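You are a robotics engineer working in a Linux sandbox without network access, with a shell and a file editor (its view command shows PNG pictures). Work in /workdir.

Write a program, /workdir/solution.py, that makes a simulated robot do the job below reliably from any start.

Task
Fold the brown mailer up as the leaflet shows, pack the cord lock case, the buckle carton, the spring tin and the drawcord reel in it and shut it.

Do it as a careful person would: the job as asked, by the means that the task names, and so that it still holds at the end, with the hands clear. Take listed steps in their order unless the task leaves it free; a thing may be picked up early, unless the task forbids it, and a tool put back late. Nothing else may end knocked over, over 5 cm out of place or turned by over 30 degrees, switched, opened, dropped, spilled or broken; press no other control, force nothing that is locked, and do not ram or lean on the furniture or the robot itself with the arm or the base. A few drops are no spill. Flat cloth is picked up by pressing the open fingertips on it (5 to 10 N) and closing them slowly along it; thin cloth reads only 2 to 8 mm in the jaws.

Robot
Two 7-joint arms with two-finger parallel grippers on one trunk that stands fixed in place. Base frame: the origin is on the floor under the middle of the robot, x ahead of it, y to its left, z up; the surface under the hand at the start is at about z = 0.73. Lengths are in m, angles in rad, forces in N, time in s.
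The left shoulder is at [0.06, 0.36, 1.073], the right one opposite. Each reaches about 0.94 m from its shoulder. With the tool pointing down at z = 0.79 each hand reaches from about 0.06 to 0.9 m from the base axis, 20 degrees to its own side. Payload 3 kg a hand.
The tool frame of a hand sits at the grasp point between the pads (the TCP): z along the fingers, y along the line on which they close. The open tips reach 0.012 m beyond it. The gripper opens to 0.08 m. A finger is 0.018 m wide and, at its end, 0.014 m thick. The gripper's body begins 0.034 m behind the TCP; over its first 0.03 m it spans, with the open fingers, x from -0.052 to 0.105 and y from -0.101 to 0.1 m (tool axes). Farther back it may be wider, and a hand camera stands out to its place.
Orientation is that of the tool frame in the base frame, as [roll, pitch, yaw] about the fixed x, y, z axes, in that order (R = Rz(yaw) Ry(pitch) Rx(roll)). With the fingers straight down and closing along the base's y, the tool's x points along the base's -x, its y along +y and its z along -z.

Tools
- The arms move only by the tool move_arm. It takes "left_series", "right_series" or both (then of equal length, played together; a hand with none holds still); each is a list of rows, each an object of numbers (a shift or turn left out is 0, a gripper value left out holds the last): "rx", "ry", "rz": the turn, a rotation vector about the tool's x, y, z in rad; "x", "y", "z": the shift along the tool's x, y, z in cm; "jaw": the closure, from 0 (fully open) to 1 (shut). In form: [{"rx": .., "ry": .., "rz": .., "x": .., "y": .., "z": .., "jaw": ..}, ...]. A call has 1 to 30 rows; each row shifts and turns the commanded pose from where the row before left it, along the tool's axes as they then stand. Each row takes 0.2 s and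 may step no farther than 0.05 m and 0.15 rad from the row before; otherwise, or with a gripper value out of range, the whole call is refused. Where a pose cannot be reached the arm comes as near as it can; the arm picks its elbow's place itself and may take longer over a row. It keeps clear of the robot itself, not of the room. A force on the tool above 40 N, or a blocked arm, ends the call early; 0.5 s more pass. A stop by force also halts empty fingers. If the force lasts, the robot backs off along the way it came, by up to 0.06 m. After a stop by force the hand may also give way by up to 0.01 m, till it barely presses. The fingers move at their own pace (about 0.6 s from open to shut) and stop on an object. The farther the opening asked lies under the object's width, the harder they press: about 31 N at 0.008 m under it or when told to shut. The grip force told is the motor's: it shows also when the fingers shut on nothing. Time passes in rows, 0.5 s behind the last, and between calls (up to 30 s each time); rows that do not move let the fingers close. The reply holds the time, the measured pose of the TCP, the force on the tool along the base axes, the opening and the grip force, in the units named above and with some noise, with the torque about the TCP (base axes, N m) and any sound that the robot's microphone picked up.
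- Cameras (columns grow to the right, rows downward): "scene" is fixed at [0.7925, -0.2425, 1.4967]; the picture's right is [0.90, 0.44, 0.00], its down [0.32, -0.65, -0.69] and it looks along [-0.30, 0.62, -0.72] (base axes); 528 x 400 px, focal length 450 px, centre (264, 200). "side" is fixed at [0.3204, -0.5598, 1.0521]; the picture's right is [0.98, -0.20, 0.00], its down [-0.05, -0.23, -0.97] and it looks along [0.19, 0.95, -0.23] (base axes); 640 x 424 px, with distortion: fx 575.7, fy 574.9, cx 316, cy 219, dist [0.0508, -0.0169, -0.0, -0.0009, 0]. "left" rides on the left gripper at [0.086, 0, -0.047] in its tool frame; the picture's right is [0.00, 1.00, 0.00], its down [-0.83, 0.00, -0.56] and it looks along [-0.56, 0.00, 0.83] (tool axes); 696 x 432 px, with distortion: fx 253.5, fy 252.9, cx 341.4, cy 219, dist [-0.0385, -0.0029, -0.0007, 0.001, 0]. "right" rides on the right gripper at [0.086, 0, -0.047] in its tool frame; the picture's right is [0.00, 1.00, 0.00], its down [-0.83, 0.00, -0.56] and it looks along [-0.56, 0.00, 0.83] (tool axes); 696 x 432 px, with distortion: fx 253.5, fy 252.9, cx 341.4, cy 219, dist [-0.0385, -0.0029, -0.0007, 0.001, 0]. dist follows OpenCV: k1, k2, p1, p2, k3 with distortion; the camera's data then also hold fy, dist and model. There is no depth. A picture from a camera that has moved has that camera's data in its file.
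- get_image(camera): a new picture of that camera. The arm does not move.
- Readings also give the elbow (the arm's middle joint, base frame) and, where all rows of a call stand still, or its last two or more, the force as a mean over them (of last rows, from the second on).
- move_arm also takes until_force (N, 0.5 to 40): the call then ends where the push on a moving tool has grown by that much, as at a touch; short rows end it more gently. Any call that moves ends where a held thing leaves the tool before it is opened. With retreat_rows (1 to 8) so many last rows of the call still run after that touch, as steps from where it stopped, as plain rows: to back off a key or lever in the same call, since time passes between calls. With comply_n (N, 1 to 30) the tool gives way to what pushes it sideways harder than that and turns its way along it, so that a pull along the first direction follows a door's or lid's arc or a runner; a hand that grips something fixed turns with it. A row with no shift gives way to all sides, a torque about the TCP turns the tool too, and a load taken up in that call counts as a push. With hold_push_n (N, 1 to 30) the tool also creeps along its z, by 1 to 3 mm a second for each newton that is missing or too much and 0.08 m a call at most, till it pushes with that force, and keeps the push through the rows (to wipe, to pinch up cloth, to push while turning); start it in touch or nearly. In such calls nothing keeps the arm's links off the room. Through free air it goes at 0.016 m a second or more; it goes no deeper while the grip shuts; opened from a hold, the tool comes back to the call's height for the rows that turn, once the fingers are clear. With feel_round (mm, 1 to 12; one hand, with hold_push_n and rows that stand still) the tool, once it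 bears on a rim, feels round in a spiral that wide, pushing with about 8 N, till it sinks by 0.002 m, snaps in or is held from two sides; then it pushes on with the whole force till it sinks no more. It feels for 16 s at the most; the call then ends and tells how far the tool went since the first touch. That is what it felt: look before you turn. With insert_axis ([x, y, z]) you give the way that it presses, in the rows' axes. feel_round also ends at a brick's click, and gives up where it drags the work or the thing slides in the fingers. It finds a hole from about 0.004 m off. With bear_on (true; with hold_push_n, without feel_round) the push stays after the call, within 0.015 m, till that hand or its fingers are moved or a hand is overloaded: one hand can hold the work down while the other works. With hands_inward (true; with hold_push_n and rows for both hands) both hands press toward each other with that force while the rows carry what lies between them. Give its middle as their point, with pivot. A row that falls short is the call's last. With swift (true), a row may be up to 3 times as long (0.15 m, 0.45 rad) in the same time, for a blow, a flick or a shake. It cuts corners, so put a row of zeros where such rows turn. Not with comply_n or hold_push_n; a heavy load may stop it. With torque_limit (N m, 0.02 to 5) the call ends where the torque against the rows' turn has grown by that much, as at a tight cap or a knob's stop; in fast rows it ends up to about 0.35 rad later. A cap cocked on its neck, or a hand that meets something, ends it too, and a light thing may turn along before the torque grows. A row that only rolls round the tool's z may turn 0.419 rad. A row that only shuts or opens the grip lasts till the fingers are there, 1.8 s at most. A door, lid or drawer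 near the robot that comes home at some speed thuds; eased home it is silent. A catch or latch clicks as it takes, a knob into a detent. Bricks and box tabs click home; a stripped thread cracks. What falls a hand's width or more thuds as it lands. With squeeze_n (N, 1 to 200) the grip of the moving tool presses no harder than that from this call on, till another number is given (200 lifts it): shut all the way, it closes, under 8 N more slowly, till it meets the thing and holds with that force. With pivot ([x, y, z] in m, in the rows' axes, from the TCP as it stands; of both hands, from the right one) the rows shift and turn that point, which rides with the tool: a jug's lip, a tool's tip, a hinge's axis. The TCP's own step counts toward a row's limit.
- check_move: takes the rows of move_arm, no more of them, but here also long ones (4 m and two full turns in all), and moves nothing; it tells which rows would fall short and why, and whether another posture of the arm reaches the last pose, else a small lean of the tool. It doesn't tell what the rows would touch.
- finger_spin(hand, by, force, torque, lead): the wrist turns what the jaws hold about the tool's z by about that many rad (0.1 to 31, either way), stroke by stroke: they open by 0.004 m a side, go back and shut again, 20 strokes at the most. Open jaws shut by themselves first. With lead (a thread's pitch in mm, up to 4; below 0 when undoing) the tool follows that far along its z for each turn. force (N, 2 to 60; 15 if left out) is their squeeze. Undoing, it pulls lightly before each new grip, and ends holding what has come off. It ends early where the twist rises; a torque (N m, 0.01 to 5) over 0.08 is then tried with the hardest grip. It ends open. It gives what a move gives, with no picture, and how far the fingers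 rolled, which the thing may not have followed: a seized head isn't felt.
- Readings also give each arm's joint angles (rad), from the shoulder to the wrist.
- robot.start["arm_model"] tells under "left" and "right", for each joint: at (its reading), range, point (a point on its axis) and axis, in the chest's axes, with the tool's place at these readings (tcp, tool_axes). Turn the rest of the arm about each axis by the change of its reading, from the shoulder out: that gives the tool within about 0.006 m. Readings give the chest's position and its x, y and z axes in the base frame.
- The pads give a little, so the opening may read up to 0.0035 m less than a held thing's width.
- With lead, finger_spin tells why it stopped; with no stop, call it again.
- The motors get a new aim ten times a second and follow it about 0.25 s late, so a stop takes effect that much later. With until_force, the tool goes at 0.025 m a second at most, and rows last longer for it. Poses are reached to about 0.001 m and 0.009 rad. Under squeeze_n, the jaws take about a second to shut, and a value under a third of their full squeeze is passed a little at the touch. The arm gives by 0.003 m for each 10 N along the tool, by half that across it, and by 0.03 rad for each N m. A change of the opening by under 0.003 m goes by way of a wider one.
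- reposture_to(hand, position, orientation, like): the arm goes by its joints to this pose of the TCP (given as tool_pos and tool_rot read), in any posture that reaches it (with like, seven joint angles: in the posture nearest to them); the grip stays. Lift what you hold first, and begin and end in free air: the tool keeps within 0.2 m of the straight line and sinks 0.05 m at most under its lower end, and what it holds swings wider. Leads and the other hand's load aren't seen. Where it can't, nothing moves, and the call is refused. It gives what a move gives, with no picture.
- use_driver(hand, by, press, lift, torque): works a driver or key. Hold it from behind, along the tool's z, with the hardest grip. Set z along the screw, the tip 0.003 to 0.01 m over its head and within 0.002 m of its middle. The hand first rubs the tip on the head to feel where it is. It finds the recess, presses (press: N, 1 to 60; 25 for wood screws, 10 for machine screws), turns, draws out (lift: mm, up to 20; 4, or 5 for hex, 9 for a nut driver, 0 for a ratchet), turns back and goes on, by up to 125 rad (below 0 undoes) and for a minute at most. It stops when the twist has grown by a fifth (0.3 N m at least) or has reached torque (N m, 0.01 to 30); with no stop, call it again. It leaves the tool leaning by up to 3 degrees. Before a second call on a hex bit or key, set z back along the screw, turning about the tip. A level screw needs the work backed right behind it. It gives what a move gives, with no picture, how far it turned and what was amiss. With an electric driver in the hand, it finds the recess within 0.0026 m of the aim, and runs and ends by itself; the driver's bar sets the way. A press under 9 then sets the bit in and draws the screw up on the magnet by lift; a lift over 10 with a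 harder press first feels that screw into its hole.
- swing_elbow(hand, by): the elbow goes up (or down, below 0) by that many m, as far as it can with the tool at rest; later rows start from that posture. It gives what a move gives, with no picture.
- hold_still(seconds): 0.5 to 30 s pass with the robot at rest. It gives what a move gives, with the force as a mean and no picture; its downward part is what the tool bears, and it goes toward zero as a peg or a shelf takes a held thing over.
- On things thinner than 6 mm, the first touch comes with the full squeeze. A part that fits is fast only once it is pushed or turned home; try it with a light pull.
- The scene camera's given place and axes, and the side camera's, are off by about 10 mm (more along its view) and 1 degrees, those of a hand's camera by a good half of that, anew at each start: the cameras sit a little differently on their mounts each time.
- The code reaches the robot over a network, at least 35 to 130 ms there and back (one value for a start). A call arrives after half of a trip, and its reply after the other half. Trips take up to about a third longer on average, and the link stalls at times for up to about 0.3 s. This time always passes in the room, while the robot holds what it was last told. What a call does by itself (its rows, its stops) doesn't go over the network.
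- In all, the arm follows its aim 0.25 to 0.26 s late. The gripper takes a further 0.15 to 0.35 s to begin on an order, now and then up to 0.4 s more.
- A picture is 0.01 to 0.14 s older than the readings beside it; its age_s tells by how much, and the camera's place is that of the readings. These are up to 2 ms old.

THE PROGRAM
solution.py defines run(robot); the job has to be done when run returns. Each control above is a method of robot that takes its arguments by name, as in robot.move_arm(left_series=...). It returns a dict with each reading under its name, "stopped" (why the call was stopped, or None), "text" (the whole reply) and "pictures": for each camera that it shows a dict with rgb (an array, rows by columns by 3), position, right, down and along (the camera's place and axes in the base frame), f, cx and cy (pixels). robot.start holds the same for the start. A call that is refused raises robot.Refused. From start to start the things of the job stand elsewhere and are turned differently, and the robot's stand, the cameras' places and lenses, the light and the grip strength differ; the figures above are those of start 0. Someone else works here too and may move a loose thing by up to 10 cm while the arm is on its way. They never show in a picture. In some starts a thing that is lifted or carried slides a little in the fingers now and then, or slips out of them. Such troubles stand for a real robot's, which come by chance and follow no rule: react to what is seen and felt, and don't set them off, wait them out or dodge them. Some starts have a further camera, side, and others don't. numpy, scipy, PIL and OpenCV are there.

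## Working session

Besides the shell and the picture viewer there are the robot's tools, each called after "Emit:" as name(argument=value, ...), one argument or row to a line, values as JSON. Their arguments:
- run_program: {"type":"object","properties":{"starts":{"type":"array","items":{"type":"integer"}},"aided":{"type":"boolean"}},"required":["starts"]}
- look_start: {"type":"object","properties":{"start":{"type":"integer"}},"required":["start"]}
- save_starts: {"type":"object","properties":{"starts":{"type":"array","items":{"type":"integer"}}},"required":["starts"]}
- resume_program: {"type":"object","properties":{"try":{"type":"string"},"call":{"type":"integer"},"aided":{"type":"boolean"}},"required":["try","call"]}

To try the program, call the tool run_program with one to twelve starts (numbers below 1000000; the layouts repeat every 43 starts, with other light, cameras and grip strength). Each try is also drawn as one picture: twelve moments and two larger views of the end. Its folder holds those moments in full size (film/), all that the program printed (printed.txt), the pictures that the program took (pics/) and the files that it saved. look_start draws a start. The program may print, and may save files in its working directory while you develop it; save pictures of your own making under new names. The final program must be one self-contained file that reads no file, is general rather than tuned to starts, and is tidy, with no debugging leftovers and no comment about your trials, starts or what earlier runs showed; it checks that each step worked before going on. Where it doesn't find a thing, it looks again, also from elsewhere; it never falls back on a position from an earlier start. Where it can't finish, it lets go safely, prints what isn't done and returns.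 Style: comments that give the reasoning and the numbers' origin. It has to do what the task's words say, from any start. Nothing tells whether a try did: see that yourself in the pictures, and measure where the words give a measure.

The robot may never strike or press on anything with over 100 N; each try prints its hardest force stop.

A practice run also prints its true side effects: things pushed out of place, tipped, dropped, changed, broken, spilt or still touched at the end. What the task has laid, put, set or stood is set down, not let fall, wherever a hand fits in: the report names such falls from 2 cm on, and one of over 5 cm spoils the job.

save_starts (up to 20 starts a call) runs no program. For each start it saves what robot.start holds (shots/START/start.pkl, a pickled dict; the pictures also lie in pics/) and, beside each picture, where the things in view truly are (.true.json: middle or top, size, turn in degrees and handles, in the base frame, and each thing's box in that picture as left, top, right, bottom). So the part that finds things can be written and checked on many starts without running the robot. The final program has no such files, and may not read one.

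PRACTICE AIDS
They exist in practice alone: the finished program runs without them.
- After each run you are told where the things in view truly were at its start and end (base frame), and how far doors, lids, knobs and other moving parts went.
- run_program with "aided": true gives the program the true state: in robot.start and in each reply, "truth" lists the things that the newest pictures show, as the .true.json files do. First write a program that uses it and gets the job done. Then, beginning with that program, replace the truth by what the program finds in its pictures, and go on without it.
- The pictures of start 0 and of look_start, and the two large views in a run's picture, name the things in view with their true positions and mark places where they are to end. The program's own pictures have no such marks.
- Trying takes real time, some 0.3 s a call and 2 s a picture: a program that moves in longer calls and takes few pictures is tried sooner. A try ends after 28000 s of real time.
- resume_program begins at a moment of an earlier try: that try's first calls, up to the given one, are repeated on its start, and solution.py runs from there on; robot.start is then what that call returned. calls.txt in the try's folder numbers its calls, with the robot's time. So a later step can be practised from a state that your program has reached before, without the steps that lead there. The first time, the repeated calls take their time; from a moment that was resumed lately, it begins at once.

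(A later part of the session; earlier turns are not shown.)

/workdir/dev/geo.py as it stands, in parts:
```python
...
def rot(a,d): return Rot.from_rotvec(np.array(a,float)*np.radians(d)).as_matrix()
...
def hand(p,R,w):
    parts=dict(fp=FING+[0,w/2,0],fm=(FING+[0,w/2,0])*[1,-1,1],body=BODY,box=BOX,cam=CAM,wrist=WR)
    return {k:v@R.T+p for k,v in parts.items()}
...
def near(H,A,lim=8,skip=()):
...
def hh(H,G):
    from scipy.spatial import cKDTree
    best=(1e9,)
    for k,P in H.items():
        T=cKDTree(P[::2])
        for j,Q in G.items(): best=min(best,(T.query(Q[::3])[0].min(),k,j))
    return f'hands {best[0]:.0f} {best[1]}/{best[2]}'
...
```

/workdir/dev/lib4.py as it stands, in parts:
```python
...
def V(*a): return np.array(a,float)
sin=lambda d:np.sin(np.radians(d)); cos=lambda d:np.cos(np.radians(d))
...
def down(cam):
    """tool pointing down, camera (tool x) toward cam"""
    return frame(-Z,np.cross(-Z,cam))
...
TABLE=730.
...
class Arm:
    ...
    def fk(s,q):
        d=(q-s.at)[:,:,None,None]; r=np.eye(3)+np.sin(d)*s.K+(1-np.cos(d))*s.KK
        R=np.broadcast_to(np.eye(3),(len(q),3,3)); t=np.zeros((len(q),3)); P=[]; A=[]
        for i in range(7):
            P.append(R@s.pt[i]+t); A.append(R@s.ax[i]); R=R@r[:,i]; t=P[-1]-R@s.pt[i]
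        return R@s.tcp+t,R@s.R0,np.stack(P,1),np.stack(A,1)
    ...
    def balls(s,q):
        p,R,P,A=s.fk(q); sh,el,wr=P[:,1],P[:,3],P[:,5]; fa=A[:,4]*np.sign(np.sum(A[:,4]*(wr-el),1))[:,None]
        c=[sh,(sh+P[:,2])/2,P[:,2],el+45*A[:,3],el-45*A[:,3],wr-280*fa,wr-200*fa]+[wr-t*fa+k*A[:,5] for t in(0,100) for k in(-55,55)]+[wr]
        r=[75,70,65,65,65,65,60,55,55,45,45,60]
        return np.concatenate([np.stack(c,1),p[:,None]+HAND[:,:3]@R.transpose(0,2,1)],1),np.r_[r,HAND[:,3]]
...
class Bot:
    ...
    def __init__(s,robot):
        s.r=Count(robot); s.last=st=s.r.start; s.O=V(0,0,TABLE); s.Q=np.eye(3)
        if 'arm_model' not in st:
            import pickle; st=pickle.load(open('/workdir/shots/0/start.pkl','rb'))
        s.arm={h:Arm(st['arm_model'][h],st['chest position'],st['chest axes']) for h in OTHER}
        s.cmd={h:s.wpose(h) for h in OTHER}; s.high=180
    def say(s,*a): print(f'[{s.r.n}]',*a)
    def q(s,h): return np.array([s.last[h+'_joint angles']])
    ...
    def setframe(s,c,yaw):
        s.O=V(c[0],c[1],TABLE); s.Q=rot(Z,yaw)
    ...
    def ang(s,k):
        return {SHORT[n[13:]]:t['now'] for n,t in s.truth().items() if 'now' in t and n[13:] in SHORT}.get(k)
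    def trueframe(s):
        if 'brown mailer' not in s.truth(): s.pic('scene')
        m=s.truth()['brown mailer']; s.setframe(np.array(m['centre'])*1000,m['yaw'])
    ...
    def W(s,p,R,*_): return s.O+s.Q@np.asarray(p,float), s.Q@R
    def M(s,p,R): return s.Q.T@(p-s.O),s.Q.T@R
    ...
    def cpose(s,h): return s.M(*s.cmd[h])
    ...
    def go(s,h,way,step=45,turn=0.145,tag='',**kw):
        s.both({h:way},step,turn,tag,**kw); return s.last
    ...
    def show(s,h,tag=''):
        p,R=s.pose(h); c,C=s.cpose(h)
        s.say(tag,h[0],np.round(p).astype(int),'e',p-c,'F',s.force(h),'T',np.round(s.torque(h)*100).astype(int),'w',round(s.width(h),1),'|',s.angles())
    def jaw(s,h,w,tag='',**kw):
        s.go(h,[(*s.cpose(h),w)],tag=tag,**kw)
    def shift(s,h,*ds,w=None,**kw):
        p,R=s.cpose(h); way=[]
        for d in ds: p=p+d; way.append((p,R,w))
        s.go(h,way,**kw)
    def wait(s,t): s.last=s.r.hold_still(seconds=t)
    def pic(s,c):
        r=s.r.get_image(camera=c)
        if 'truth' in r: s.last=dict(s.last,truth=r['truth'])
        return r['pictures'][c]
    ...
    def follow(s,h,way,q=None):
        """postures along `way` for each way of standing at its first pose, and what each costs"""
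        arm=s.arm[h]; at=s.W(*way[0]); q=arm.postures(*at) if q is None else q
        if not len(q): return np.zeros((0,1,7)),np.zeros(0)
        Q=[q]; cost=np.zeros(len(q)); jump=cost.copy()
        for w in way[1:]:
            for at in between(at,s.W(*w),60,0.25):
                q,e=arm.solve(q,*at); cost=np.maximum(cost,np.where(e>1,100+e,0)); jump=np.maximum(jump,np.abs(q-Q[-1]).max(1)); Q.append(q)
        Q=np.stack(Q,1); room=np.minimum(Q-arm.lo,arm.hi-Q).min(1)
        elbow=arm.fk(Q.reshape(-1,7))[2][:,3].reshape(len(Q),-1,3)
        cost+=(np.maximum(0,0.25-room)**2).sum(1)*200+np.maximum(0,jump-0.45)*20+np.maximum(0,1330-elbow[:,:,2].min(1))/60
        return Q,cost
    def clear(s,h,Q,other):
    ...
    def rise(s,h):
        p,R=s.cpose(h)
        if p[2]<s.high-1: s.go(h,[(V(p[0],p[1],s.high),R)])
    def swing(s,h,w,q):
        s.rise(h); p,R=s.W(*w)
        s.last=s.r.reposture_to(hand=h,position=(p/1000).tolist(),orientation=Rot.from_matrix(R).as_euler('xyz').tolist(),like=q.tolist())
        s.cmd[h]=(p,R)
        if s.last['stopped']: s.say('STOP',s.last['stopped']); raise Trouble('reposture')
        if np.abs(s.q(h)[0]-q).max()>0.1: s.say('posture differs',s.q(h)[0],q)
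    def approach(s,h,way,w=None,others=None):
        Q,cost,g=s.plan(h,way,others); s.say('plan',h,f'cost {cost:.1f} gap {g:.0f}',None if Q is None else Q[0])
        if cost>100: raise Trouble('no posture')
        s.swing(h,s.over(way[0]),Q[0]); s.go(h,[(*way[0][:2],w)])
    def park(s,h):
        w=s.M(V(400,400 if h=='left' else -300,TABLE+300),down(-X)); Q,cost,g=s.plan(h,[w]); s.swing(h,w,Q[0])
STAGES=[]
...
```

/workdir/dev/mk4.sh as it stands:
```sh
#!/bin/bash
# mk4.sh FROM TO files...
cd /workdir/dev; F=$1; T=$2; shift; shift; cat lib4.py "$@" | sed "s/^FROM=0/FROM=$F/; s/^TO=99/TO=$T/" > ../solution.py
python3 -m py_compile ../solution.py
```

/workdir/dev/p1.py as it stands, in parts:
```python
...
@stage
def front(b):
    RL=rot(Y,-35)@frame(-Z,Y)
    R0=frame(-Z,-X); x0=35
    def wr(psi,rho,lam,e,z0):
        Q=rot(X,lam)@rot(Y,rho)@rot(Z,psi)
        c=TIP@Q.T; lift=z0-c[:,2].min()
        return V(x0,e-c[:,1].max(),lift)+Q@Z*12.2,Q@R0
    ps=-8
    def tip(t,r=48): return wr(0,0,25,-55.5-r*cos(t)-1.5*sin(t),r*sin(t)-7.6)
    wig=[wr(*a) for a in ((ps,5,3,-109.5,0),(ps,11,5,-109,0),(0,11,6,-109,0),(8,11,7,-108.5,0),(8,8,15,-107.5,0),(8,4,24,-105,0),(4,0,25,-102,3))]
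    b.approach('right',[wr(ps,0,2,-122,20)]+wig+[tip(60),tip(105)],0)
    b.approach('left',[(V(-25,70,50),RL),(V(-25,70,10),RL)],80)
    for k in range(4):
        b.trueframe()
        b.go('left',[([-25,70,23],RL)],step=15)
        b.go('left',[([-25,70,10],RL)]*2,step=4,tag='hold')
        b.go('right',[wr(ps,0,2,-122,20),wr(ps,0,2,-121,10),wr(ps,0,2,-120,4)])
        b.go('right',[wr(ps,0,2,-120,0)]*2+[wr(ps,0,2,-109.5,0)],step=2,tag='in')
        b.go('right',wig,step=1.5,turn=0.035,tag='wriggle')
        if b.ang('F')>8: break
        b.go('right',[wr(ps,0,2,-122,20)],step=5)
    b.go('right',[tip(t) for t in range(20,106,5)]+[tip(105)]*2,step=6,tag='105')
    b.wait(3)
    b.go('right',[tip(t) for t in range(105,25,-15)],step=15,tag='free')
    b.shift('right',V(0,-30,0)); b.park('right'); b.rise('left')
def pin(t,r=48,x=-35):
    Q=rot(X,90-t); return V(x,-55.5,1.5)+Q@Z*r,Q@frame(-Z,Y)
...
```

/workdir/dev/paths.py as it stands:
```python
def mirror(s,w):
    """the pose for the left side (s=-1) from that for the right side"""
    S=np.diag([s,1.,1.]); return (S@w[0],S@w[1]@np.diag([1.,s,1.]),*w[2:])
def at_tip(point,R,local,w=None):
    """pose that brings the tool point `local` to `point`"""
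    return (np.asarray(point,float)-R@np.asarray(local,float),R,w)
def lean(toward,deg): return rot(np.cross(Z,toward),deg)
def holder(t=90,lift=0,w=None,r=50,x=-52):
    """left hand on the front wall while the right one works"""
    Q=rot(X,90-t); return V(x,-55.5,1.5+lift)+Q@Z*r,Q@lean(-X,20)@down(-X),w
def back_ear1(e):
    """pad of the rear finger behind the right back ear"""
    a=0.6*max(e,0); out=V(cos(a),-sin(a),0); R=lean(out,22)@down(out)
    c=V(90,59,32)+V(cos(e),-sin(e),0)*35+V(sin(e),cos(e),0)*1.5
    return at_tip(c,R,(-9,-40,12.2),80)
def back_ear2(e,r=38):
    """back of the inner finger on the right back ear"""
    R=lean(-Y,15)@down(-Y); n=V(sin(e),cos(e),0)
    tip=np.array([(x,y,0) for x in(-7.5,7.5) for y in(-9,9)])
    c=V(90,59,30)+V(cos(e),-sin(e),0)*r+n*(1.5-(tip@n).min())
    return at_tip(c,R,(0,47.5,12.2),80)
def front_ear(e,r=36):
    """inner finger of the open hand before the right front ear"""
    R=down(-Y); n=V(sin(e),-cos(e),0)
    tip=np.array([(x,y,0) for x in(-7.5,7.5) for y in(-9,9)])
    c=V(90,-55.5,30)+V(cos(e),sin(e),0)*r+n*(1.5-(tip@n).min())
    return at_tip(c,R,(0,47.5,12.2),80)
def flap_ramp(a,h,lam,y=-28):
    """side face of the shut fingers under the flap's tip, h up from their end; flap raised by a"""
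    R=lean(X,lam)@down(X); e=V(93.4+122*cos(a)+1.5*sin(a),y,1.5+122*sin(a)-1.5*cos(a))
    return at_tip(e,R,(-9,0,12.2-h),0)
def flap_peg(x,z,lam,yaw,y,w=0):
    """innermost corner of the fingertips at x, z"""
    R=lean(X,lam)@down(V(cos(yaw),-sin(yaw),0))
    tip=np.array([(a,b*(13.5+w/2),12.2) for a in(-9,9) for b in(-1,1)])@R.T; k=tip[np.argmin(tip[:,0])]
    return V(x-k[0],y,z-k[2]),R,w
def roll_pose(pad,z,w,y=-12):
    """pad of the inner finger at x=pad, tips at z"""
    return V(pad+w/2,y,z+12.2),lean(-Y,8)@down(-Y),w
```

```bash
cd /workdir/dev; python3 - <<'E'
s=open('paths.py').read()
s=s.replace("r=50,x=-52","r=50,x=-63").replace("Q@lean(-X,20)@down(-X),w","Q@lean(-X,25)@down(-X),w")
s=s.replace("""    return at_tip(c,R,(-9,-40,12.2),80)""","""    w=np.interp(e,[10,50],[44,26]); return at_tip(c,R,(-9,-w/2,12.2),w)""")
s=s.replace("lean(-Y,8)@down(-Y),w","down(-Y),w")
open('paths.py','w').write(s)
s=open('lib4.py').read()
s=s.replace("""        elbow=arm.fk(Q.reshape(-1,7))[2][:,3].reshape(len(Q),-1,3)
        cost+=(np.maximum(0,0.25-room)**2).sum(1)*200+np.maximum(0,jump-0.45)*20+np.maximum(0,1330-elbow[:,:,2].min(1))/60
        return Q,cost""","""        cost+=(np.maximum(0,0.25-room)**2).sum(1)*200+np.maximum(0,jump-0.45)*20+np.abs(Q[:,:,2]).mean(1)*2
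        return Q,cost+s.fixtures(h,Q)
    def fixtures(s,h,Q):
        n,m,_=Q.shape; c,r=s.arm[h].balls(Q.reshape(-1,7)); c,r=c[:,1:],r[1:]; foot=s.arm[h].pt[0]
        g=np.minimum(s.wall-c[:,:,1],np.hypot(c[:,:,0]+30,c[:,:,1])-40)-r
        own=np.linalg.norm(c[:,6:]-np.c_[np.tile(foot[:2],(n*m,1)),np.full(n*m,1000.)][:,None],axis=2)-r[6:]-90
        return np.maximum(0,20-np.minimum(g.min(1),own.min(1)).reshape(n,m).min(1))**2/100""")
s=s.replace("s.high=180","s.high=180; s.wall=545")
s=s.replace("V(400,400 if h=='left' else -300,TABLE+300)","V(400,400 if h=='left' else -250,TABLE+300)")
s=s.replace("s.say('STOP',s.last['stopped']); raise","s.say('STOP',s.last['stopped'],s.q(h)); raise")
open('lib4.py','w').write(s)
s=open('p1.py').read()
s=s[:s.index('def pin(')]
s=s.replace("""@stage
def front(b):
""","""@stage
def front(b):
    R=lean(-Y,45)@down(-Y)
    b.approach('right',[(V(0,110,60),R),(V(0,110,25),R)],0)
    b.go('right',[(V(0,110,25),R)],until_force=4,tag='camtest'); b.rise('right')
""")
s+='''def pin(t,r=48,x=-55):
    Q=rot(X,90-t); return V(x,-55.5,1.5)+Q@Z*r,Q@down(-X)
def raised(w,dz): return (w[0]+dz*Z,*w[1:])
@stage
def carry(b):
    b.trueframe(); lo=max(64,int(b.ang('F')))
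    O,Q=b.O,b.Q; b.setframe((410,120),-90); goal=[b.W(*w) for w in [raised(pin(72),90),pin(72)]]; b.O,b.Q=O,Q
    b.approach('left',[pin(lo,90),pin(lo),pin(125),pin(72),raised(pin(72),90)]+[b.M(*w) for w in goal],40)
    b.go('left',[pin(lo)],step=10)
    b.jaw('left',0,tag='pinch')
    b.go('left',[pin(t) for t in range(lo,126,7)]+[pin(125)]*2,tag='125')
    b.wait(3)
    b.go('left',[pin(t) for t in range(121,71,-7)])
    b.shift('left',V(0,0,90),step=15,tag='up')
    p,R=b.cpose('left'); b.setframe((410,120),-90)
    b.go('left',[(p,R)],step=20,turn=0.1,tag='over')
    b.go('left',[pin(72)],step=12,tag='down')
@stage
def tilt(b):
    """the lid is held on the table and the base swung up about the back crease"""
    def up(a,phi=None):
        t=a+(np.interp(a,[0,25],[72,55]) if phi is None else phi); p,R=pin(t)
        return p+V(0,111*(1-cos(a))+0.6*min(1,a/10),111*sin(a)),R
    R=lean(X,10)@down(X)
    b.approach('right',[(V(62,165,40),R),(V(62,165,10),R)],80)
    b.go('right',[(V(62,165,20),R)]); b.go('right',[(V(62,165,10.5),R)]*2,step=4,tag='press')
    for top in (20,50,80):
        b.go('left',[up(a) for a in range(top-25 if top>20 else 5,top+1,5)],step=12,tag=f'tilt {top}')
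    b.show('right'); b.pic('side')
    b.go('left',[up(a) for a in range(75,39,-5)],step=12,tag='40')
    b.shift('right',V(0,0,20),V(130,0,50),V(0,-40,100))
    b.go('left',[up(a) for a in range(35,-1,-5)],step=12,tag='flat')
    b.jaw('left',30,tag='open'); b.go('left',[pin(72,100)]); b.pic('side'); b.show('left')
@stage
def back(b):
    b.trueframe(); RH=down(X); b.high=260
    def push(t,d,lam):
        return at_tip(V(np.interp(t,[50,110],[50,0]),55.5+d*cos(t),d*sin(t)),lean(Y,lam)@down(-Y),(9,0,12.2),0)
    b.rise('left')
    b.approach('right',[(V(180,0,30),RH),(V(180,0,8),RH)],80)
    way=[push(*a) for a in((30,200,20),(40,192,20),(50,185,25),(60,180,30),(70,178,35),(80,175,35),(90,175,35),(100,172,35),(110,160,35),(118,120,35),(124,90,35),(130,80,35))]
    b.approach('left',[raised(way[0],60)]+way,0)
    b.go('right',[(V(180,0,9),RH)]*2,step=5,tag='hold')
    b.go('left',way[:7],step=20,tag='90')
    b.go('left',way[7:],step=15,tag='130')
    b.go('left',[push(t,80,35) for t in (133,136)],step=6,tag='136')
    b.pic('side')
    b.wait(12)
    b.go('left',way[:3:-1],step=25,tag='free')
    b.high=300
    b.shift('left',V(0,40,30)); b.park('left'); b.rise('right')
    b.pic('side')
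'''
open('p1.py','w').write(s)
E
cat > p2.py <<'E'
HANDS={1:('left','right'),-1:('right','left')}
def hold_front(b,s):
    h=HANDS[s][0]; m=lambda *a,**k:mirror(s,holder(*a,**k))
    b.approach(h,[m(80,r=100),m(80),m(90),m(78,28)],50)
    b.go(h,[m(80)],step=15); b.go(h,[m(90)],turn=0.06); b.jaw(h,0,tag='pinch'); b.go(h,[m(90,-4.5)]*2,step=2,tag='press')
def let_go(b,s):
    h=HANDS[s][0]; m=lambda *a,**k:mirror(s,holder(*a,**k))
    b.go(h,[m(90)],step=3); b.jaw(h,50); b.go(h,[m(90,r=110)],tag='let go')
def moved(w,*d): return (w[0]+V(*d),*w[1:])
def ears(b,s):
    h=HANDS[s][1]; m=lambda way:[mirror(s,w) for w in way]
    one=m([moved(back_ear1(-12),45,0,30),moved(back_ear1(-12),30,0,0),back_ear1(-12)]+[back_ear1(e) for e in range(0,81,10)])
    back=m([back_ear1(e) for e in range(70,19,-10)]+[moved(back_ear1(20),40,-10,10),moved(back_ear1(20),60,-20,60)])
    two=m([moved(back_ear2(28),35,-10,50),moved(back_ear2(28),30,0,0)]+[back_ear2(e) for e in range(28,149,10)])
    ret=m([back_ear2(e) for e in range(138,57,-20)]+[moved(back_ear2(58),25,0,0)])
    fr=m([moved(front_ear(-15),25,60,0),moved(front_ear(-15),25,0,0),front_ear(-15)]+[front_ear(e) for e in range(0,141,10)])
    out=m([front_ear(e) for e in range(120,59,-20)]+[moved(front_ear(60),30,0,60)])
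    b.approach(h,one+back+two+ret+fr+out,44)
    b.go(h,one[:3]); b.go(h,one[3:],step=8,tag='be1'); b.go(h,back,tag='be1 free')
    b.go(h,two[:2]); b.go(h,two[2:],step=8,tag='be2'); b.pic('side'); b.go(h,ret,tag='be2 free')
    b.go(h,fr[:3]); b.go(h,fr[3:],step=8,tag='fe'); b.go(h,out,tag='fe free'); b.pic('side'); b.show(h)
def side(b,s):
    g,h=HANDS[s]; m=lambda way:[mirror(s,w) for w in way]
    first=flap_ramp(9,12,20)
    ins=m([moved(first,25,0,40),moved(first,22,0,0),first])
    up=m([flap_ramp(a,np.interp(a,[9,20,60],[12,18,22]),np.interp(a,[9,20,40],[20,25,35])) for a in range(12,61,4)])
    turn=m([flap_peg(*a) for a in((135,91,35,30,-25),(128,93,35,60,-20),(120,94,32,90,-12),(107,95,26,90,-12),(95,96,18,90,-12))])
    over=m([roll_pose(*a) for a in((90,98,50),(72,88,50),(60,76,50),(50,63,55))])
    inn=m([roll_pose(*a) for a in((48,50,55),(47,44,50),(47,35,50))])
    shut=m([roll_pose(*a) for a in((52,33,45),(57,28,40),(62,24,35),(67,22,30),(72,22,24),(78,22,18))])
    b.approach(h,ins+up+turn+over+inn+shut,0)
    b.go(g,m([holder(78,28)]),step=8,turn=0.06,tag='lift')
    b.go(h,ins[1:],step=15,tag='under')
    b.go(g,m([holder(90),holder(90,-4.5)]),step=5,turn=0.04,tag='lower')
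    b.go(h,up,step=8,tag='up'); b.go(h,turn,step=8,tag='turn')
    b.go(h,over,step=6,tag='over'); b.pic('side')
    b.go(h,inn,step=4,tag='in'); b.pic(h)
    b.go(h,shut,step=3,tag='shut')
    b.go(h,m([roll_pose(90,22,0)])*2,step=3,tag='squeeze'); b.show(g)
    b.jaw(h,40,tag='open'); b.shift(h,V(0,0,60),tag='off'); b.pic('side')
@stage
def ears_right(b):
    b.high=300; b.trueframe(); hold_front(b,1); b.trueframe(); ears(b,1); b.park('right'); let_go(b,1); b.park('left')
@stage
def ears_left(b):
    b.high=300; b.trueframe(); hold_front(b,-1); b.trueframe(); ears(b,-1)
@stage
def side_left(b):
    b.high=300; b.trueframe(); side(b,-1); b.park('left'); let_go(b,-1); b.park('right')
@stage
def side_right(b):
    b.high=300; b.trueframe(); hold_front(b,1); b.trueframe(); side(b,1); b.park('right'); let_go(b,1); b.park('left')
E
cat > /tmp/t2.py <<'E'
import sys; sys.path.insert(0,'/workdir/dev')
exec(open('/workdir/dev/lib4.py').read()); exec(open('/workdir/dev/paths.py').read())
import geo
G=geo.hand(*holder()[:2],3); A=dict(F=90,B=83,L=3)
def ck(t,w,a):
    H=geo.hand(*w); print(t,np.round(w[0]),geo.near(H,a),geo.hh(H,G))
print(geo.near(G,dict(A,lfe=80,lbe=80)),'|',geo.near(G,A))
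for e in(-12,0,15,30,45,60,80): ck(f'be1 {e}',back_ear1(e),dict(A,rbe=max(e,0),B=np.interp(e,[0,30,90],[83,88,83])))
E
python3 /tmp/t2.py; ./mk4.sh 0 2 paths.py p1.py p2.py;  python3 mock.py 0 | grep -E "plan|===|TROUBLE|gap|OFF"; ./mk4.sh 3 9 paths.py p1.py p2.py; for c in ".41 .12" ".375 .05" ".485 .2"; do python3 mock.py 0 $c -90| grep -E "plan|===|TROUBLE|gap|OFF"; done
```

```text
fp-F:0 fm-F:-22 | fp-F:0 fm-F:-22
be1 -12 [137.  46.  40.] fm-rbe:5 body-rW:7 box-rW:1 hands 153 box/box
be1 0 [138.  38.  40.] fm-rbe:-15 body-rW:8 box-rW:8 hands 151 box/box
be1 15 [134.  29.  40.] fm-rbe:1 hands 144 box/box
be1 30 [128.  22.  40.] fm-rbe:2 box-rW:7 hands 129 body/box
be1 45 [121.  17.  40.] body-rfe:8 fm-rbe:1 hands 107 body/box
be1 60 [112.  11.  40.] body-rfe:8 fm-rbe:1 hands 85 body/box
be1 80 [97.  6. 40.] body-F:6 fm-rbe:0 hands 54 body/box
[0] === stage 0 front t=0
[0] plan right cost 0.8 gap 212 [ 0.8  0.7  0.   1.4 -0.   1.   0.4]
[4] plan right cost 1.0 gap 254 [ 1.1  0.1 -0.2  2.4  0.   0.6  0.6]
[6] plan left cost 3.5 gap 44 [ 1.9  0.5 -1.4  2.4  0.8  0.8 -1.3]
[21] === stage 1 carry t=46
[21] plan left cost 12.2 gap 224 [ 1.1 -0.3 -0.5  2.9 -0.2  0.6 -0.3]
[31] === stage 2 tilt t=66
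[31] plan right cost 0.4 gap 48 [ 0.7  0.5  0.   1.8 -0.   0.9 -0.9]
[37] TROUBLE left is off, q=[[0.61, 0.54, -0.25, 1.96, -2.86, -0.58, 1.75]]
[38] === end t=77 F=60 M(-11,38,1) y-64 t0
least gap (np.float64(13.505462376018372), 37) cpu 1.3815937042236328
[0] === stage 3 back t=0
[0] plan right cost 0.5 gap 362 [ 0.8 -0.1 -0.1  2.5 -0.   0.8 -0.8]
[2] plan left cost 0.6 gap 34 [ 0.6  0.4 -0.2  1.7  0.1  1.   0.4]
[16] === stage 4 ears_right t=41
[16] plan left cost 10.3 gap 95 [-0.4 -1.1  0.9  2.7  0.8  1.3 -1.7]
[22] plan right cost 1.3 gap 45 [-1.2  0.3  1.9  2.3 -0.4  1.  -0.7]
[42] === stage 5 ears_left t=89
[42] plan right cost 1.7 gap 167 [ 0.4 -0.1  0.6  2.3  0.1  0.9 -0.7]
[48] plan left cost 86.0 gap 45 [-2.2  0.6  2.3  2.6 -0.5  1.  -1.1]
[61] === stage 6 side_left t=126
[61] plan left cost 11.6 gap 11 [-0.4 -0.7  0.3  2.8  0.3  1.  -1.8]
[85] === stage 7 side_right t=169
[85] plan left cost 10.3 gap 238 [-0.4 -1.1  0.9  2.7  0.8  1.3 -1.7]
[91] plan right cost 6.1 gap 11 [-0.4 -0.7  0.9  2.6  0.6  1.1 -1.4]
[114] === end t=221 F=60 M(0,0,1) y-90 t0
least gap (np.float64(-2.778208392596653), 108) cpu 4.558064937591553
[0] === stage 3 back t=0
[0] plan right cost 0.4 gap 388 [ 0.7 -0.4 -0.1  2.7 -0.   0.8 -0.9]
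[2] plan left cost 0.6 gap 34 [ 0.7  0.4 -0.2  1.7  0.1  1.   0.5]
[16] === stage 4 ears_right t=41
[16] plan left cost 6.6 gap 110 [-0.3 -1.   1.   2.7  0.8  1.3 -1.5]
[22] plan right cost 9.5 gap 45 [ 1.8 -0.8 -1.2  2.5 -0.8  1.2 -0.4]
[42] === stage 5 ears_left t=89
[42] plan right cost 13.3 gap 220 [-0.3 -0.8  1.1  2.5  0.8  1.2 -1.3]
[48] plan left cost 29.2 gap -5 [ 0.4 -0.5 -0.   2.6 -0.   1.  -1.2]
[61] === stage 6 side_left t=126
[61] plan left cost 17.6 gap 11 [-0.5 -1.   0.7  2.8  0.6  1.2 -1.8]
[85] === stage 7 side_right t=169
[85] plan left cost 6.6 gap 199 [-0.3 -1.   1.   2.7  0.8  1.3 -1.5]
[91] plan right cost 10.7 gap 11 [ 1.5 -1.1 -0.9  2.7 -0.8  1.3 -0.4]
[114] === end t=221 F=60 M(0,0,1) y-90 t0
least gap (np.float64(-3.3397622790733124), 55) cpu 5.118499279022217
[0] === stage 3 back t=0
[0] plan right cost 0.5 gap 344 [ 0.6  0.2  0.1  2.1 -0.   0.9 -0.8]
[2] plan left cost 0.6 gap 34 [ 0.4  0.5 -0.1  1.5  0.1  1.1  0.3]
[16] === stage 4 ears_right t=41
[16] plan left cost 4.2 gap 98 [-0.4 -0.6  0.6  2.7  0.4  1.  -1.7]
[22] plan right cost 0.7 gap 45 [-0.2  0.4  1.   1.9 -0.3  1.1 -0.7]
[42] === stage 5 ears_left t=89
[42] plan right cost 0.7 gap 94 [ 0.9  0.2  0.1  1.9 -0.   1.  -0.6]
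[48] plan left cost 2.2 gap 45 [ 0.7 -0.2 -0.7  2.4 -0.2  0.9 -1.5]
[61] === stage 6 side_left t=126
[61] plan left cost 39.6 gap 11 [-0.2 -0.4 -0.1  2.6 -0.   0.9 -1.8]
[85] === stage 7 side_right t=169
[85] plan left cost 4.2 gap 309 [-0.4 -0.6  0.6  2.7  0.4  1.  -1.7]
[91] plan right cost 4.9 gap 11 [ 1.  -0.1 -0.4  2.3 -0.   0.9 -0.9]
[114] === end t=221 F=60 M(0,0,1) y-90 t0
least gap (np.float64(-1.5686881554068606), 108) cpu 4.885271072387695
```

```bash
cd /workdir; ls; ls dev; wc -l dev/*.py; cat dev/mk4.sh
```

```text
__pycache__
dev
pics
runs
shots
solution.py
start0
e1.py
e2.py
e3.py
e4.py
e5.py
e6.py
e7.py
e8.py
e9.py
geo.py
kin.py
lay.py
lib0.py
lib1.py
lib2.py
lib3.py
lib4.py
mk.sh
mk3.sh
mk4.sh
mock.py
mont.py
o1.py
p1.py
p2.py
paths.py
rect.py
rowsof.py
   36 dev/e1.py
   21 dev/e2.py
   21 dev/e3.py
   18 dev/e4.py
   33 dev/e5.py
   24 dev/e6.py
   21 dev/e7.py
   52 dev/e8.py
   60 dev/e9.py
   77 dev/geo.py
   18 dev/kin.py
   11 dev/lay.py
   41 dev/lib0.py
   72 dev/lib1.py
  111 dev/lib2.py
  110 dev/lib3.py
  206 dev/lib4.py
   41 dev/mock.py
   15 dev/mont.py
   11 dev/o1.py
   82 dev/p1.py
   52 dev/p2.py
   39 dev/paths.py
   24 dev/rect.py
   23 dev/rowsof.py
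 1219 total
#!/bin/bash
# mk4.sh FROM TO files...
cd /workdir/dev; F=$1; T=$2; shift; shift; cat lib4.py "$@" | sed "s/^FROM=0/FROM=$F/; s/^TO=99/TO=$T/" > ../solution.py
python3 -m py_compile ../solution.py
```

```bash
cd /workdir/dev; cat lib4.py
```

```text
import numpy as np, cv2, time
from scipy.spatial.transform import Rotation as Rot
np.set_printoptions(precision=1,suppress=True,linewidth=160)
FROM=0
TO=99
def unit(v):
    v=np.asarray(v,float); return v/np.linalg.norm(v)
def frame(z,y):
    z=unit(z); y=np.asarray(y,float); y=unit(y-z*(y@z)); return np.column_stack([np.cross(y,z),y,z])
def rot(axis,deg):
    return Rot.from_rotvec(unit(axis)*np.radians(deg)).as_matrix()
def V(*a): return np.array(a,float)
sin=lambda d:np.sin(np.radians(d)); cos=lambda d:np.cos(np.radians(d))
X,Y,Z=np.eye(3)
def down(cam):
    """tool pointing down, camera (tool x) toward cam"""
    return frame(-Z,np.cross(-Z,cam))
def upright(R):
    """R turned the shortest way till the tool points down"""
    a=np.cross(R[:,2],-Z); n=np.linalg.norm(a)
    return R if n<1e-6 else rot(a,np.degrees(np.arctan2(n,-R[2,2])))@R
def between(a,b,step,turn):
    (p,R),(q,Q)=a[:2],b[:2]; rv=Rot.from_matrix(R.T@Q).as_rotvec()
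    n=max(1,int(np.ceil(np.linalg.norm(q-p)/step-1e-6)),int(np.ceil(np.linalg.norm(rv)/turn-1e-6)))
    return [(p+(q-p)*i/n,R@Rot.from_rotvec(rv*i/n).as_matrix()) for i in range(1,n+1)]
OTHER={'left':'right','right':'left'}
TABLE=730.
# hand as balls in the tool frame: x, y, z, radius
HAND=np.array([(0,0,-8,22),(0,-45,-12,22),(0,45,-12,22)]+[(0,y,z,r) for y in(-78,-40,0,40,78) for z,r in((-54,26),(-78,31))]
              +[(94,0,-59,22),(60,0,-78,12),(-40,0,-60,22),(0,-68,-122,30),(0,90,-100,20),(0,0,-125,48),(0,0,-170,50),(0,0,-215,55),(0,0,-250,50)],float)
class Arm:
    """one arm's kinematics, for many postures at once; mm, base frame"""
    def __init__(s,m,chest,axes):
        C=np.array(axes).T; place=lambda p:(np.array(p)@C.T+chest)*1000
        s.at=np.array(m['at']); s.lo,s.hi=np.array(m['range']).T; s.pt=place(m['point']); s.tcp=place(m['tcp'])
        s.ax=np.array([unit(C@a) for a in m['axis']]); s.R0=Rot.from_matrix(C@np.array(m['tool_axes']).T).as_matrix()
        s.K=np.array([np.cross(np.eye(3),a) for a in s.ax]); s.KK=s.K@s.K
    def fk(s,q):
        d=(q-s.at)[:,:,None,None]; r=np.eye(3)+np.sin(d)*s.K+(1-np.cos(d))*s.KK
        R=np.broadcast_to(np.eye(3),(len(q),3,3)); t=np.zeros((len(q),3)); P=[]; A=[]
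        for i in range(7):
            P.append(R@s.pt[i]+t); A.append(R@s.ax[i]); R=R@r[:,i]; t=P[-1]-R@s.pt[i]
        return R@s.tcp+t,R@s.R0,np.stack(P,1),np.stack(A,1)
    def solve(s,q,p,R,rounds=4):
        for k in range(rounds+1):
            pp,RR,P,A=s.fk(q); e=np.hstack([(p-pp)/1000,Rot.from_matrix(R@RR.transpose(0,2,1)).as_rotvec()])
            if k==rounds or np.abs(e).max()<2e-4: break
            Jt=np.concatenate([np.cross(A,(pp[:,None]-P)/1000),A],2)
            d=(Jt@np.linalg.solve(Jt.transpose(0,2,1)@Jt+4e-4*np.eye(6),e[:,:,None]))[:,:,0]
            q=np.clip(q+d/np.maximum(1,np.abs(d).max(1,keepdims=True)/0.5),s.lo,s.hi)
        return q,np.linalg.norm(e[:,:3],axis=1)*1000+np.linalg.norm(e[:,3:],axis=1)*100
    def postures(s,p,R):
        d=p-s.pt[0]; az=np.arctan2(d[1],d[0])*s.ax[0][2]
        q=np.array([[az+a,0.3,-0.8*a,2.0,0,0.8,w] for a in np.arange(-1.6,1.7,0.4) for w in(-2.9,-0.8,1.3)])
        q,e=s.solve(np.clip(q,s.lo,s.hi),p,R,25); keep=[]
        for x in q[e<0.5]:
            if all(np.abs(x-y).max()>0.15 for y in keep): keep.append(x)
        return np.array(keep).reshape(-1,7)
    def balls(s,q):
        p,R,P,A=s.fk(q); sh,el,wr=P[:,1],P[:,3],P[:,5]; fa=A[:,4]*np.sign(np.sum(A[:,4]*(wr-el),1))[:,None]
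        c=[sh,(sh+P[:,2])/2,P[:,2],el+45*A[:,3],el-45*A[:,3],wr-280*fa,wr-200*fa]+[wr-t*fa+k*A[:,5] for t in(0,100) for k in(-55,55)]+[wr]
        r=[75,70,65,65,65,65,60,55,55,45,45,60]
        return np.concatenate([np.stack(c,1),p[:,None]+HAND[:,:3]@R.transpose(0,2,1)],1),np.r_[r,HAND[:,3]]
def gap(a,b):
    """least distance between two sets of balls, for each posture of a"""
    (c,r),(d,t)=a,b; d=d.reshape(-1,3); t=np.tile(t,len(d)//len(t))
    return (np.sqrt(np.maximum(0,(c**2).sum(2)[:,:,None]+(d**2).sum(1)-2*c@d.T))-r[:,None]-t).min((1,2))
SHORT={'front wall':'F','back wall':'B','lid':'L','tuck flap':'T'}
for s_,k_ in (('left','l'),('right','r')):
    for a_,b_ in (('outer wall','O'),('wall top','P'),('inner wall','I'),('front ear','fe'),('back ear','be'),('lid wing','W')): SHORT[s_+' '+a_]=k_+b_
class Count:
    def __init__(s,robot): s._r=robot; s.n=0; s.Refused=robot.Refused; s.start=robot.start
    def __getattr__(s,name):
        def call(**kw):
            s.n+=1; return getattr(s._r,name)(**kw)
        return call
class Trouble(Exception): pass
class Bot:
    """poses in the mailer frame, mm"""
    def __init__(s,robot):
        s.r=Count(robot); s.last=st=s.r.start; s.O=V(0,0,TABLE); s.Q=np.eye(3)
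        if 'arm_model' not in st:
            import pickle; st=pickle.load(open('/workdir/shots/0/start.pkl','rb'))
        s.arm={h:Arm(st['arm_model'][h],st['chest position'],st['chest axes']) for h in OTHER}
        s.cmd={h:s.wpose(h) for h in OTHER}; s.high=180; s.wall=545
    def say(s,*a): print(f'[{s.r.n}]',*a)
    def q(s,h): return np.array([s.last[h+'_joint angles']])
    def wpose(s,h):
        return np.array(s.last[h+'_tool_pos'])*1000,Rot.from_euler('xyz',s.last[h+'_tool_rot']).as_matrix()
    def setframe(s,c,yaw):
        s.O=V(c[0],c[1],TABLE); s.Q=rot(Z,yaw)
    def truth(s):
        t=s.last.get('truth') or []; t=t['things'] if isinstance(t,dict) else t
        return {x['name']:x for x in t}
    def ang(s,k):
        return {SHORT[n[13:]]:t['now'] for n,t in s.truth().items() if 'now' in t and n[13:] in SHORT}.get(k)
    def trueframe(s):
        if 'brown mailer' not in s.truth(): s.pic('scene')
        m=s.truth()['brown mailer']; s.setframe(np.array(m['centre'])*1000,m['yaw'])
    def angles(s):
        T=s.truth(); o=' '.join(f"{SHORT[n[13:]]}={t['now']:.0f}" for n,t in sorted(T.items()) if 'now' in t and n[13:] in SHORT and abs(t['now'])>0.5)
        if 'brown mailer' in T:
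            m=T['brown mailer']; d=s.Q.T@(np.array(m['centre'])*1000-s.O)
            o+=f" M({d[0]:.0f},{d[1]:.0f},{d[2]:.0f}) y{m['yaw']:.0f} t{m['tilt']}"
        return o
    def W(s,p,R,*_): return s.O+s.Q@np.asarray(p,float), s.Q@R
    def M(s,p,R): return s.Q.T@(p-s.O),s.Q.T@R
    def pose(s,h): return s.M(*s.wpose(h))
    def cpose(s,h): return s.M(*s.cmd[h])
    def force(s,h): return s.Q.T@np.array(s.last[h+'_ft_force'])
    def torque(s,h): return s.Q.T@np.array(s.last[h+'_ft_torque'])
    def width(s,h): return s.last[h+'_width']*1000
    def rows(s,h,way,step,turn):
        out=[]; at=s.cmd[h]
        for w in way:
            for to in between(at,s.W(*w),step,turn):
                row=dict(zip(('x','y','z','rx','ry','rz'),map(float,np.r_[at[1].T@(to[0]-at[0])/10,Rot.from_matrix(at[1].T@to[1]).as_rotvec()])))
                if len(w)>2 and w[2] is not None: row['jaw']=float(min(1,max(0,1-w[2]/80)))
                out.append((row,to)); at=to
        return out
    def go(s,h,way,step=45,turn=0.145,tag='',**kw):
        s.both({h:way},step,turn,tag,**kw); return s.last
    def both(s,ways,step=45,turn=0.145,tag='',**kw):
        rows={h:s.rows(h,w,step,turn) for h,w in ways.items()}; n=max(map(len,rows.values()))
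        for h in rows: rows[h]+=[({'x':0.0},rows[h][-1][1])]*(n-len(rows[h]))
        for i in range(0,n,30):
            s.last=s.r.move_arm(**{h+'_series':[r for r,_ in rows[h][i:i+30]] for h in rows},**kw)
            for h in rows: s.cmd[h]=rows[h][i:i+30][-1][1]
            notes=[l for l in s.last['text'].split('\n') if l and not l.startswith(('clock','left_','right_','chest','left joints allow','right joints allow','stopped','stops so far'))]
            if notes: s.say('NOTE',notes)
            if s.last['stopped']:
                s.say('STOP',s.last['stopped'][:90])
                for h in rows: s.cmd[h]=s.wpose(h)
                if 'until_force' not in kw:
                    for h in OTHER: s.show(h,'stop')
                    raise Trouble('stopped')
                break
        for h in rows:
            e=np.linalg.norm(s.pose(h)[0]-s.cpose(h)[0])
            if tag or e>14: s.show(h,tag or 'OFF')
            if e>14: raise Trouble(f'{h} is off, q={np.round(s.q(h),2).tolist()}')
    def show(s,h,tag=''):
        p,R=s.pose(h); c,C=s.cpose(h)
        s.say(tag,h[0],np.round(p).astype(int),'e',p-c,'F',s.force(h),'T',np.round(s.torque(h)*100).astype(int),'w',round(s.width(h),1),'|',s.angles())
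    def jaw(s,h,w,tag='',**kw):
        s.go(h,[(*s.cpose(h),w)],tag=tag,**kw)
    def shift(s,h,*ds,w=None,**kw):
        p,R=s.cpose(h); way=[]
        for d in ds: p=p+d; way.append((p,R,w))
        s.go(h,way,**kw)
    def wait(s,t): s.last=s.r.hold_still(seconds=t)
    def pic(s,c):
        r=s.r.get_image(camera=c)
        if 'truth' in r: s.last=dict(s.last,truth=r['truth'])
        return r['pictures'][c]
    # ---- postures
    def over(s,w): return V(w[0][0],w[0][1],max(s.high,w[0][2])),upright(w[1])
    def follow(s,h,way,q=None):
        """postures along `way` for each way of standing at its first pose, and what each costs"""
        arm=s.arm[h]; at=s.W(*way[0]); q=arm.postures(*at) if q is None else q
        if not len(q): return np.zeros((0,1,7)),np.zeros(0)
        Q=[q]; cost=np.zeros(len(q)); jump=cost.copy()
        for w in way[1:]:
            for at in between(at,s.W(*w),60,0.25):
                q,e=arm.solve(q,*at); cost=np.maximum(cost,np.where(e>1,100+e,0)); jump=np.maximum(jump,np.abs(q-Q[-1]).max(1)); Q.append(q)
        Q=np.stack(Q,1); room=np.minimum(Q-arm.lo,arm.hi-Q).min(1)
        cost+=(np.maximum(0,0.25-room)**2).sum(1)*200+np.maximum(0,jump-0.45)*20+np.abs(Q[:,:,2]).mean(1)*2
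        return Q,cost+s.fixtures(h,Q)
    def fixtures(s,h,Q):
        n,m,_=Q.shape; c,r=s.arm[h].balls(Q.reshape(-1,7)); c,r=c[:,1:],r[1:]; foot=s.arm[h].pt[0]
        g=np.minimum(s.wall-c[:,:,1],np.hypot(c[:,:,0]+30,c[:,:,1])-40)-r
        own=np.linalg.norm(c[:,6:]-np.c_[np.tile(foot[:2],(n*m,1)),np.full(n*m,1000.)][:,None],axis=2)-r[6:]-90
        return np.maximum(0,20-np.minimum(g.min(1),own.min(1)).reshape(n,m).min(1))**2/100
    def clear(s,h,Q,other):
        n,m,_=Q.shape; return gap(s.arm[h].balls(Q.reshape(-1,7)),other).reshape(n,m).min(1)
    def plan(s,h,way,others=None):
        way=[s.over(way[0])]+list(way); Q,cost=s.follow(h,way)
        if not len(Q): return None,1e9,0
        o=OTHER[h]; others=s.arm[o].balls(s.q(o)) if others is None else others
        g=s.clear(h,Q,others); cost=cost+np.maximum(0,40-g)**2/200+np.abs(Q[:,0]-s.q(h)).max(1)*0.2
        k=np.argmin(cost); return Q[k],cost[k],g[k]
    def rise(s,h):
        p,R=s.cpose(h)
        if p[2]<s.high-1: s.go(h,[(V(p[0],p[1],s.high),R)])
    def swing(s,h,w,q):
        s.rise(h); p,R=s.W(*w)
        s.last=s.r.reposture_to(hand=h,position=(p/1000).tolist(),orientation=Rot.from_matrix(R).as_euler('xyz').tolist(),like=q.tolist())
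        s.cmd[h]=(p,R)
        if s.last['stopped']: s.say('STOP',s.last['stopped'],s.q(h)); raise Trouble('reposture')
        if np.abs(s.q(h)[0]-q).max()>0.1: s.say('posture differs',s.q(h)[0],q)
    def approach(s,h,way,w=None,others=None):
        Q,cost,g=s.plan(h,way,others); s.say('plan',h,f'cost {cost:.1f} gap {g:.0f}',None if Q is None else Q[0])
        if cost>100: raise Trouble('no posture')
        s.swing(h,s.over(way[0]),Q[0]); s.go(h,[(*way[0][:2],w)])
    def park(s,h):
        w=s.M(V(400,400 if h=='left' else -250,TABLE+300),down(-X)); Q,cost,g=s.plan(h,[w]); s.swing(h,w,Q[0])
STAGES=[]
def stage(f): STAGES.append(f); return f
def run(robot):
    b=Bot(robot); b.trueframe()
    try:
        for i,f in enumerate(STAGES):
            if FROM<=i<=TO:
                b.say(f'=== stage {i} {f.__name__} t={b.last["clock"]:.0f}'); f(b)
    except Trouble as e: b.say('TROUBLE',e); b.pic('side')
    b.say(f'=== end t={b.last["clock"]:.0f}',b.angles())
```

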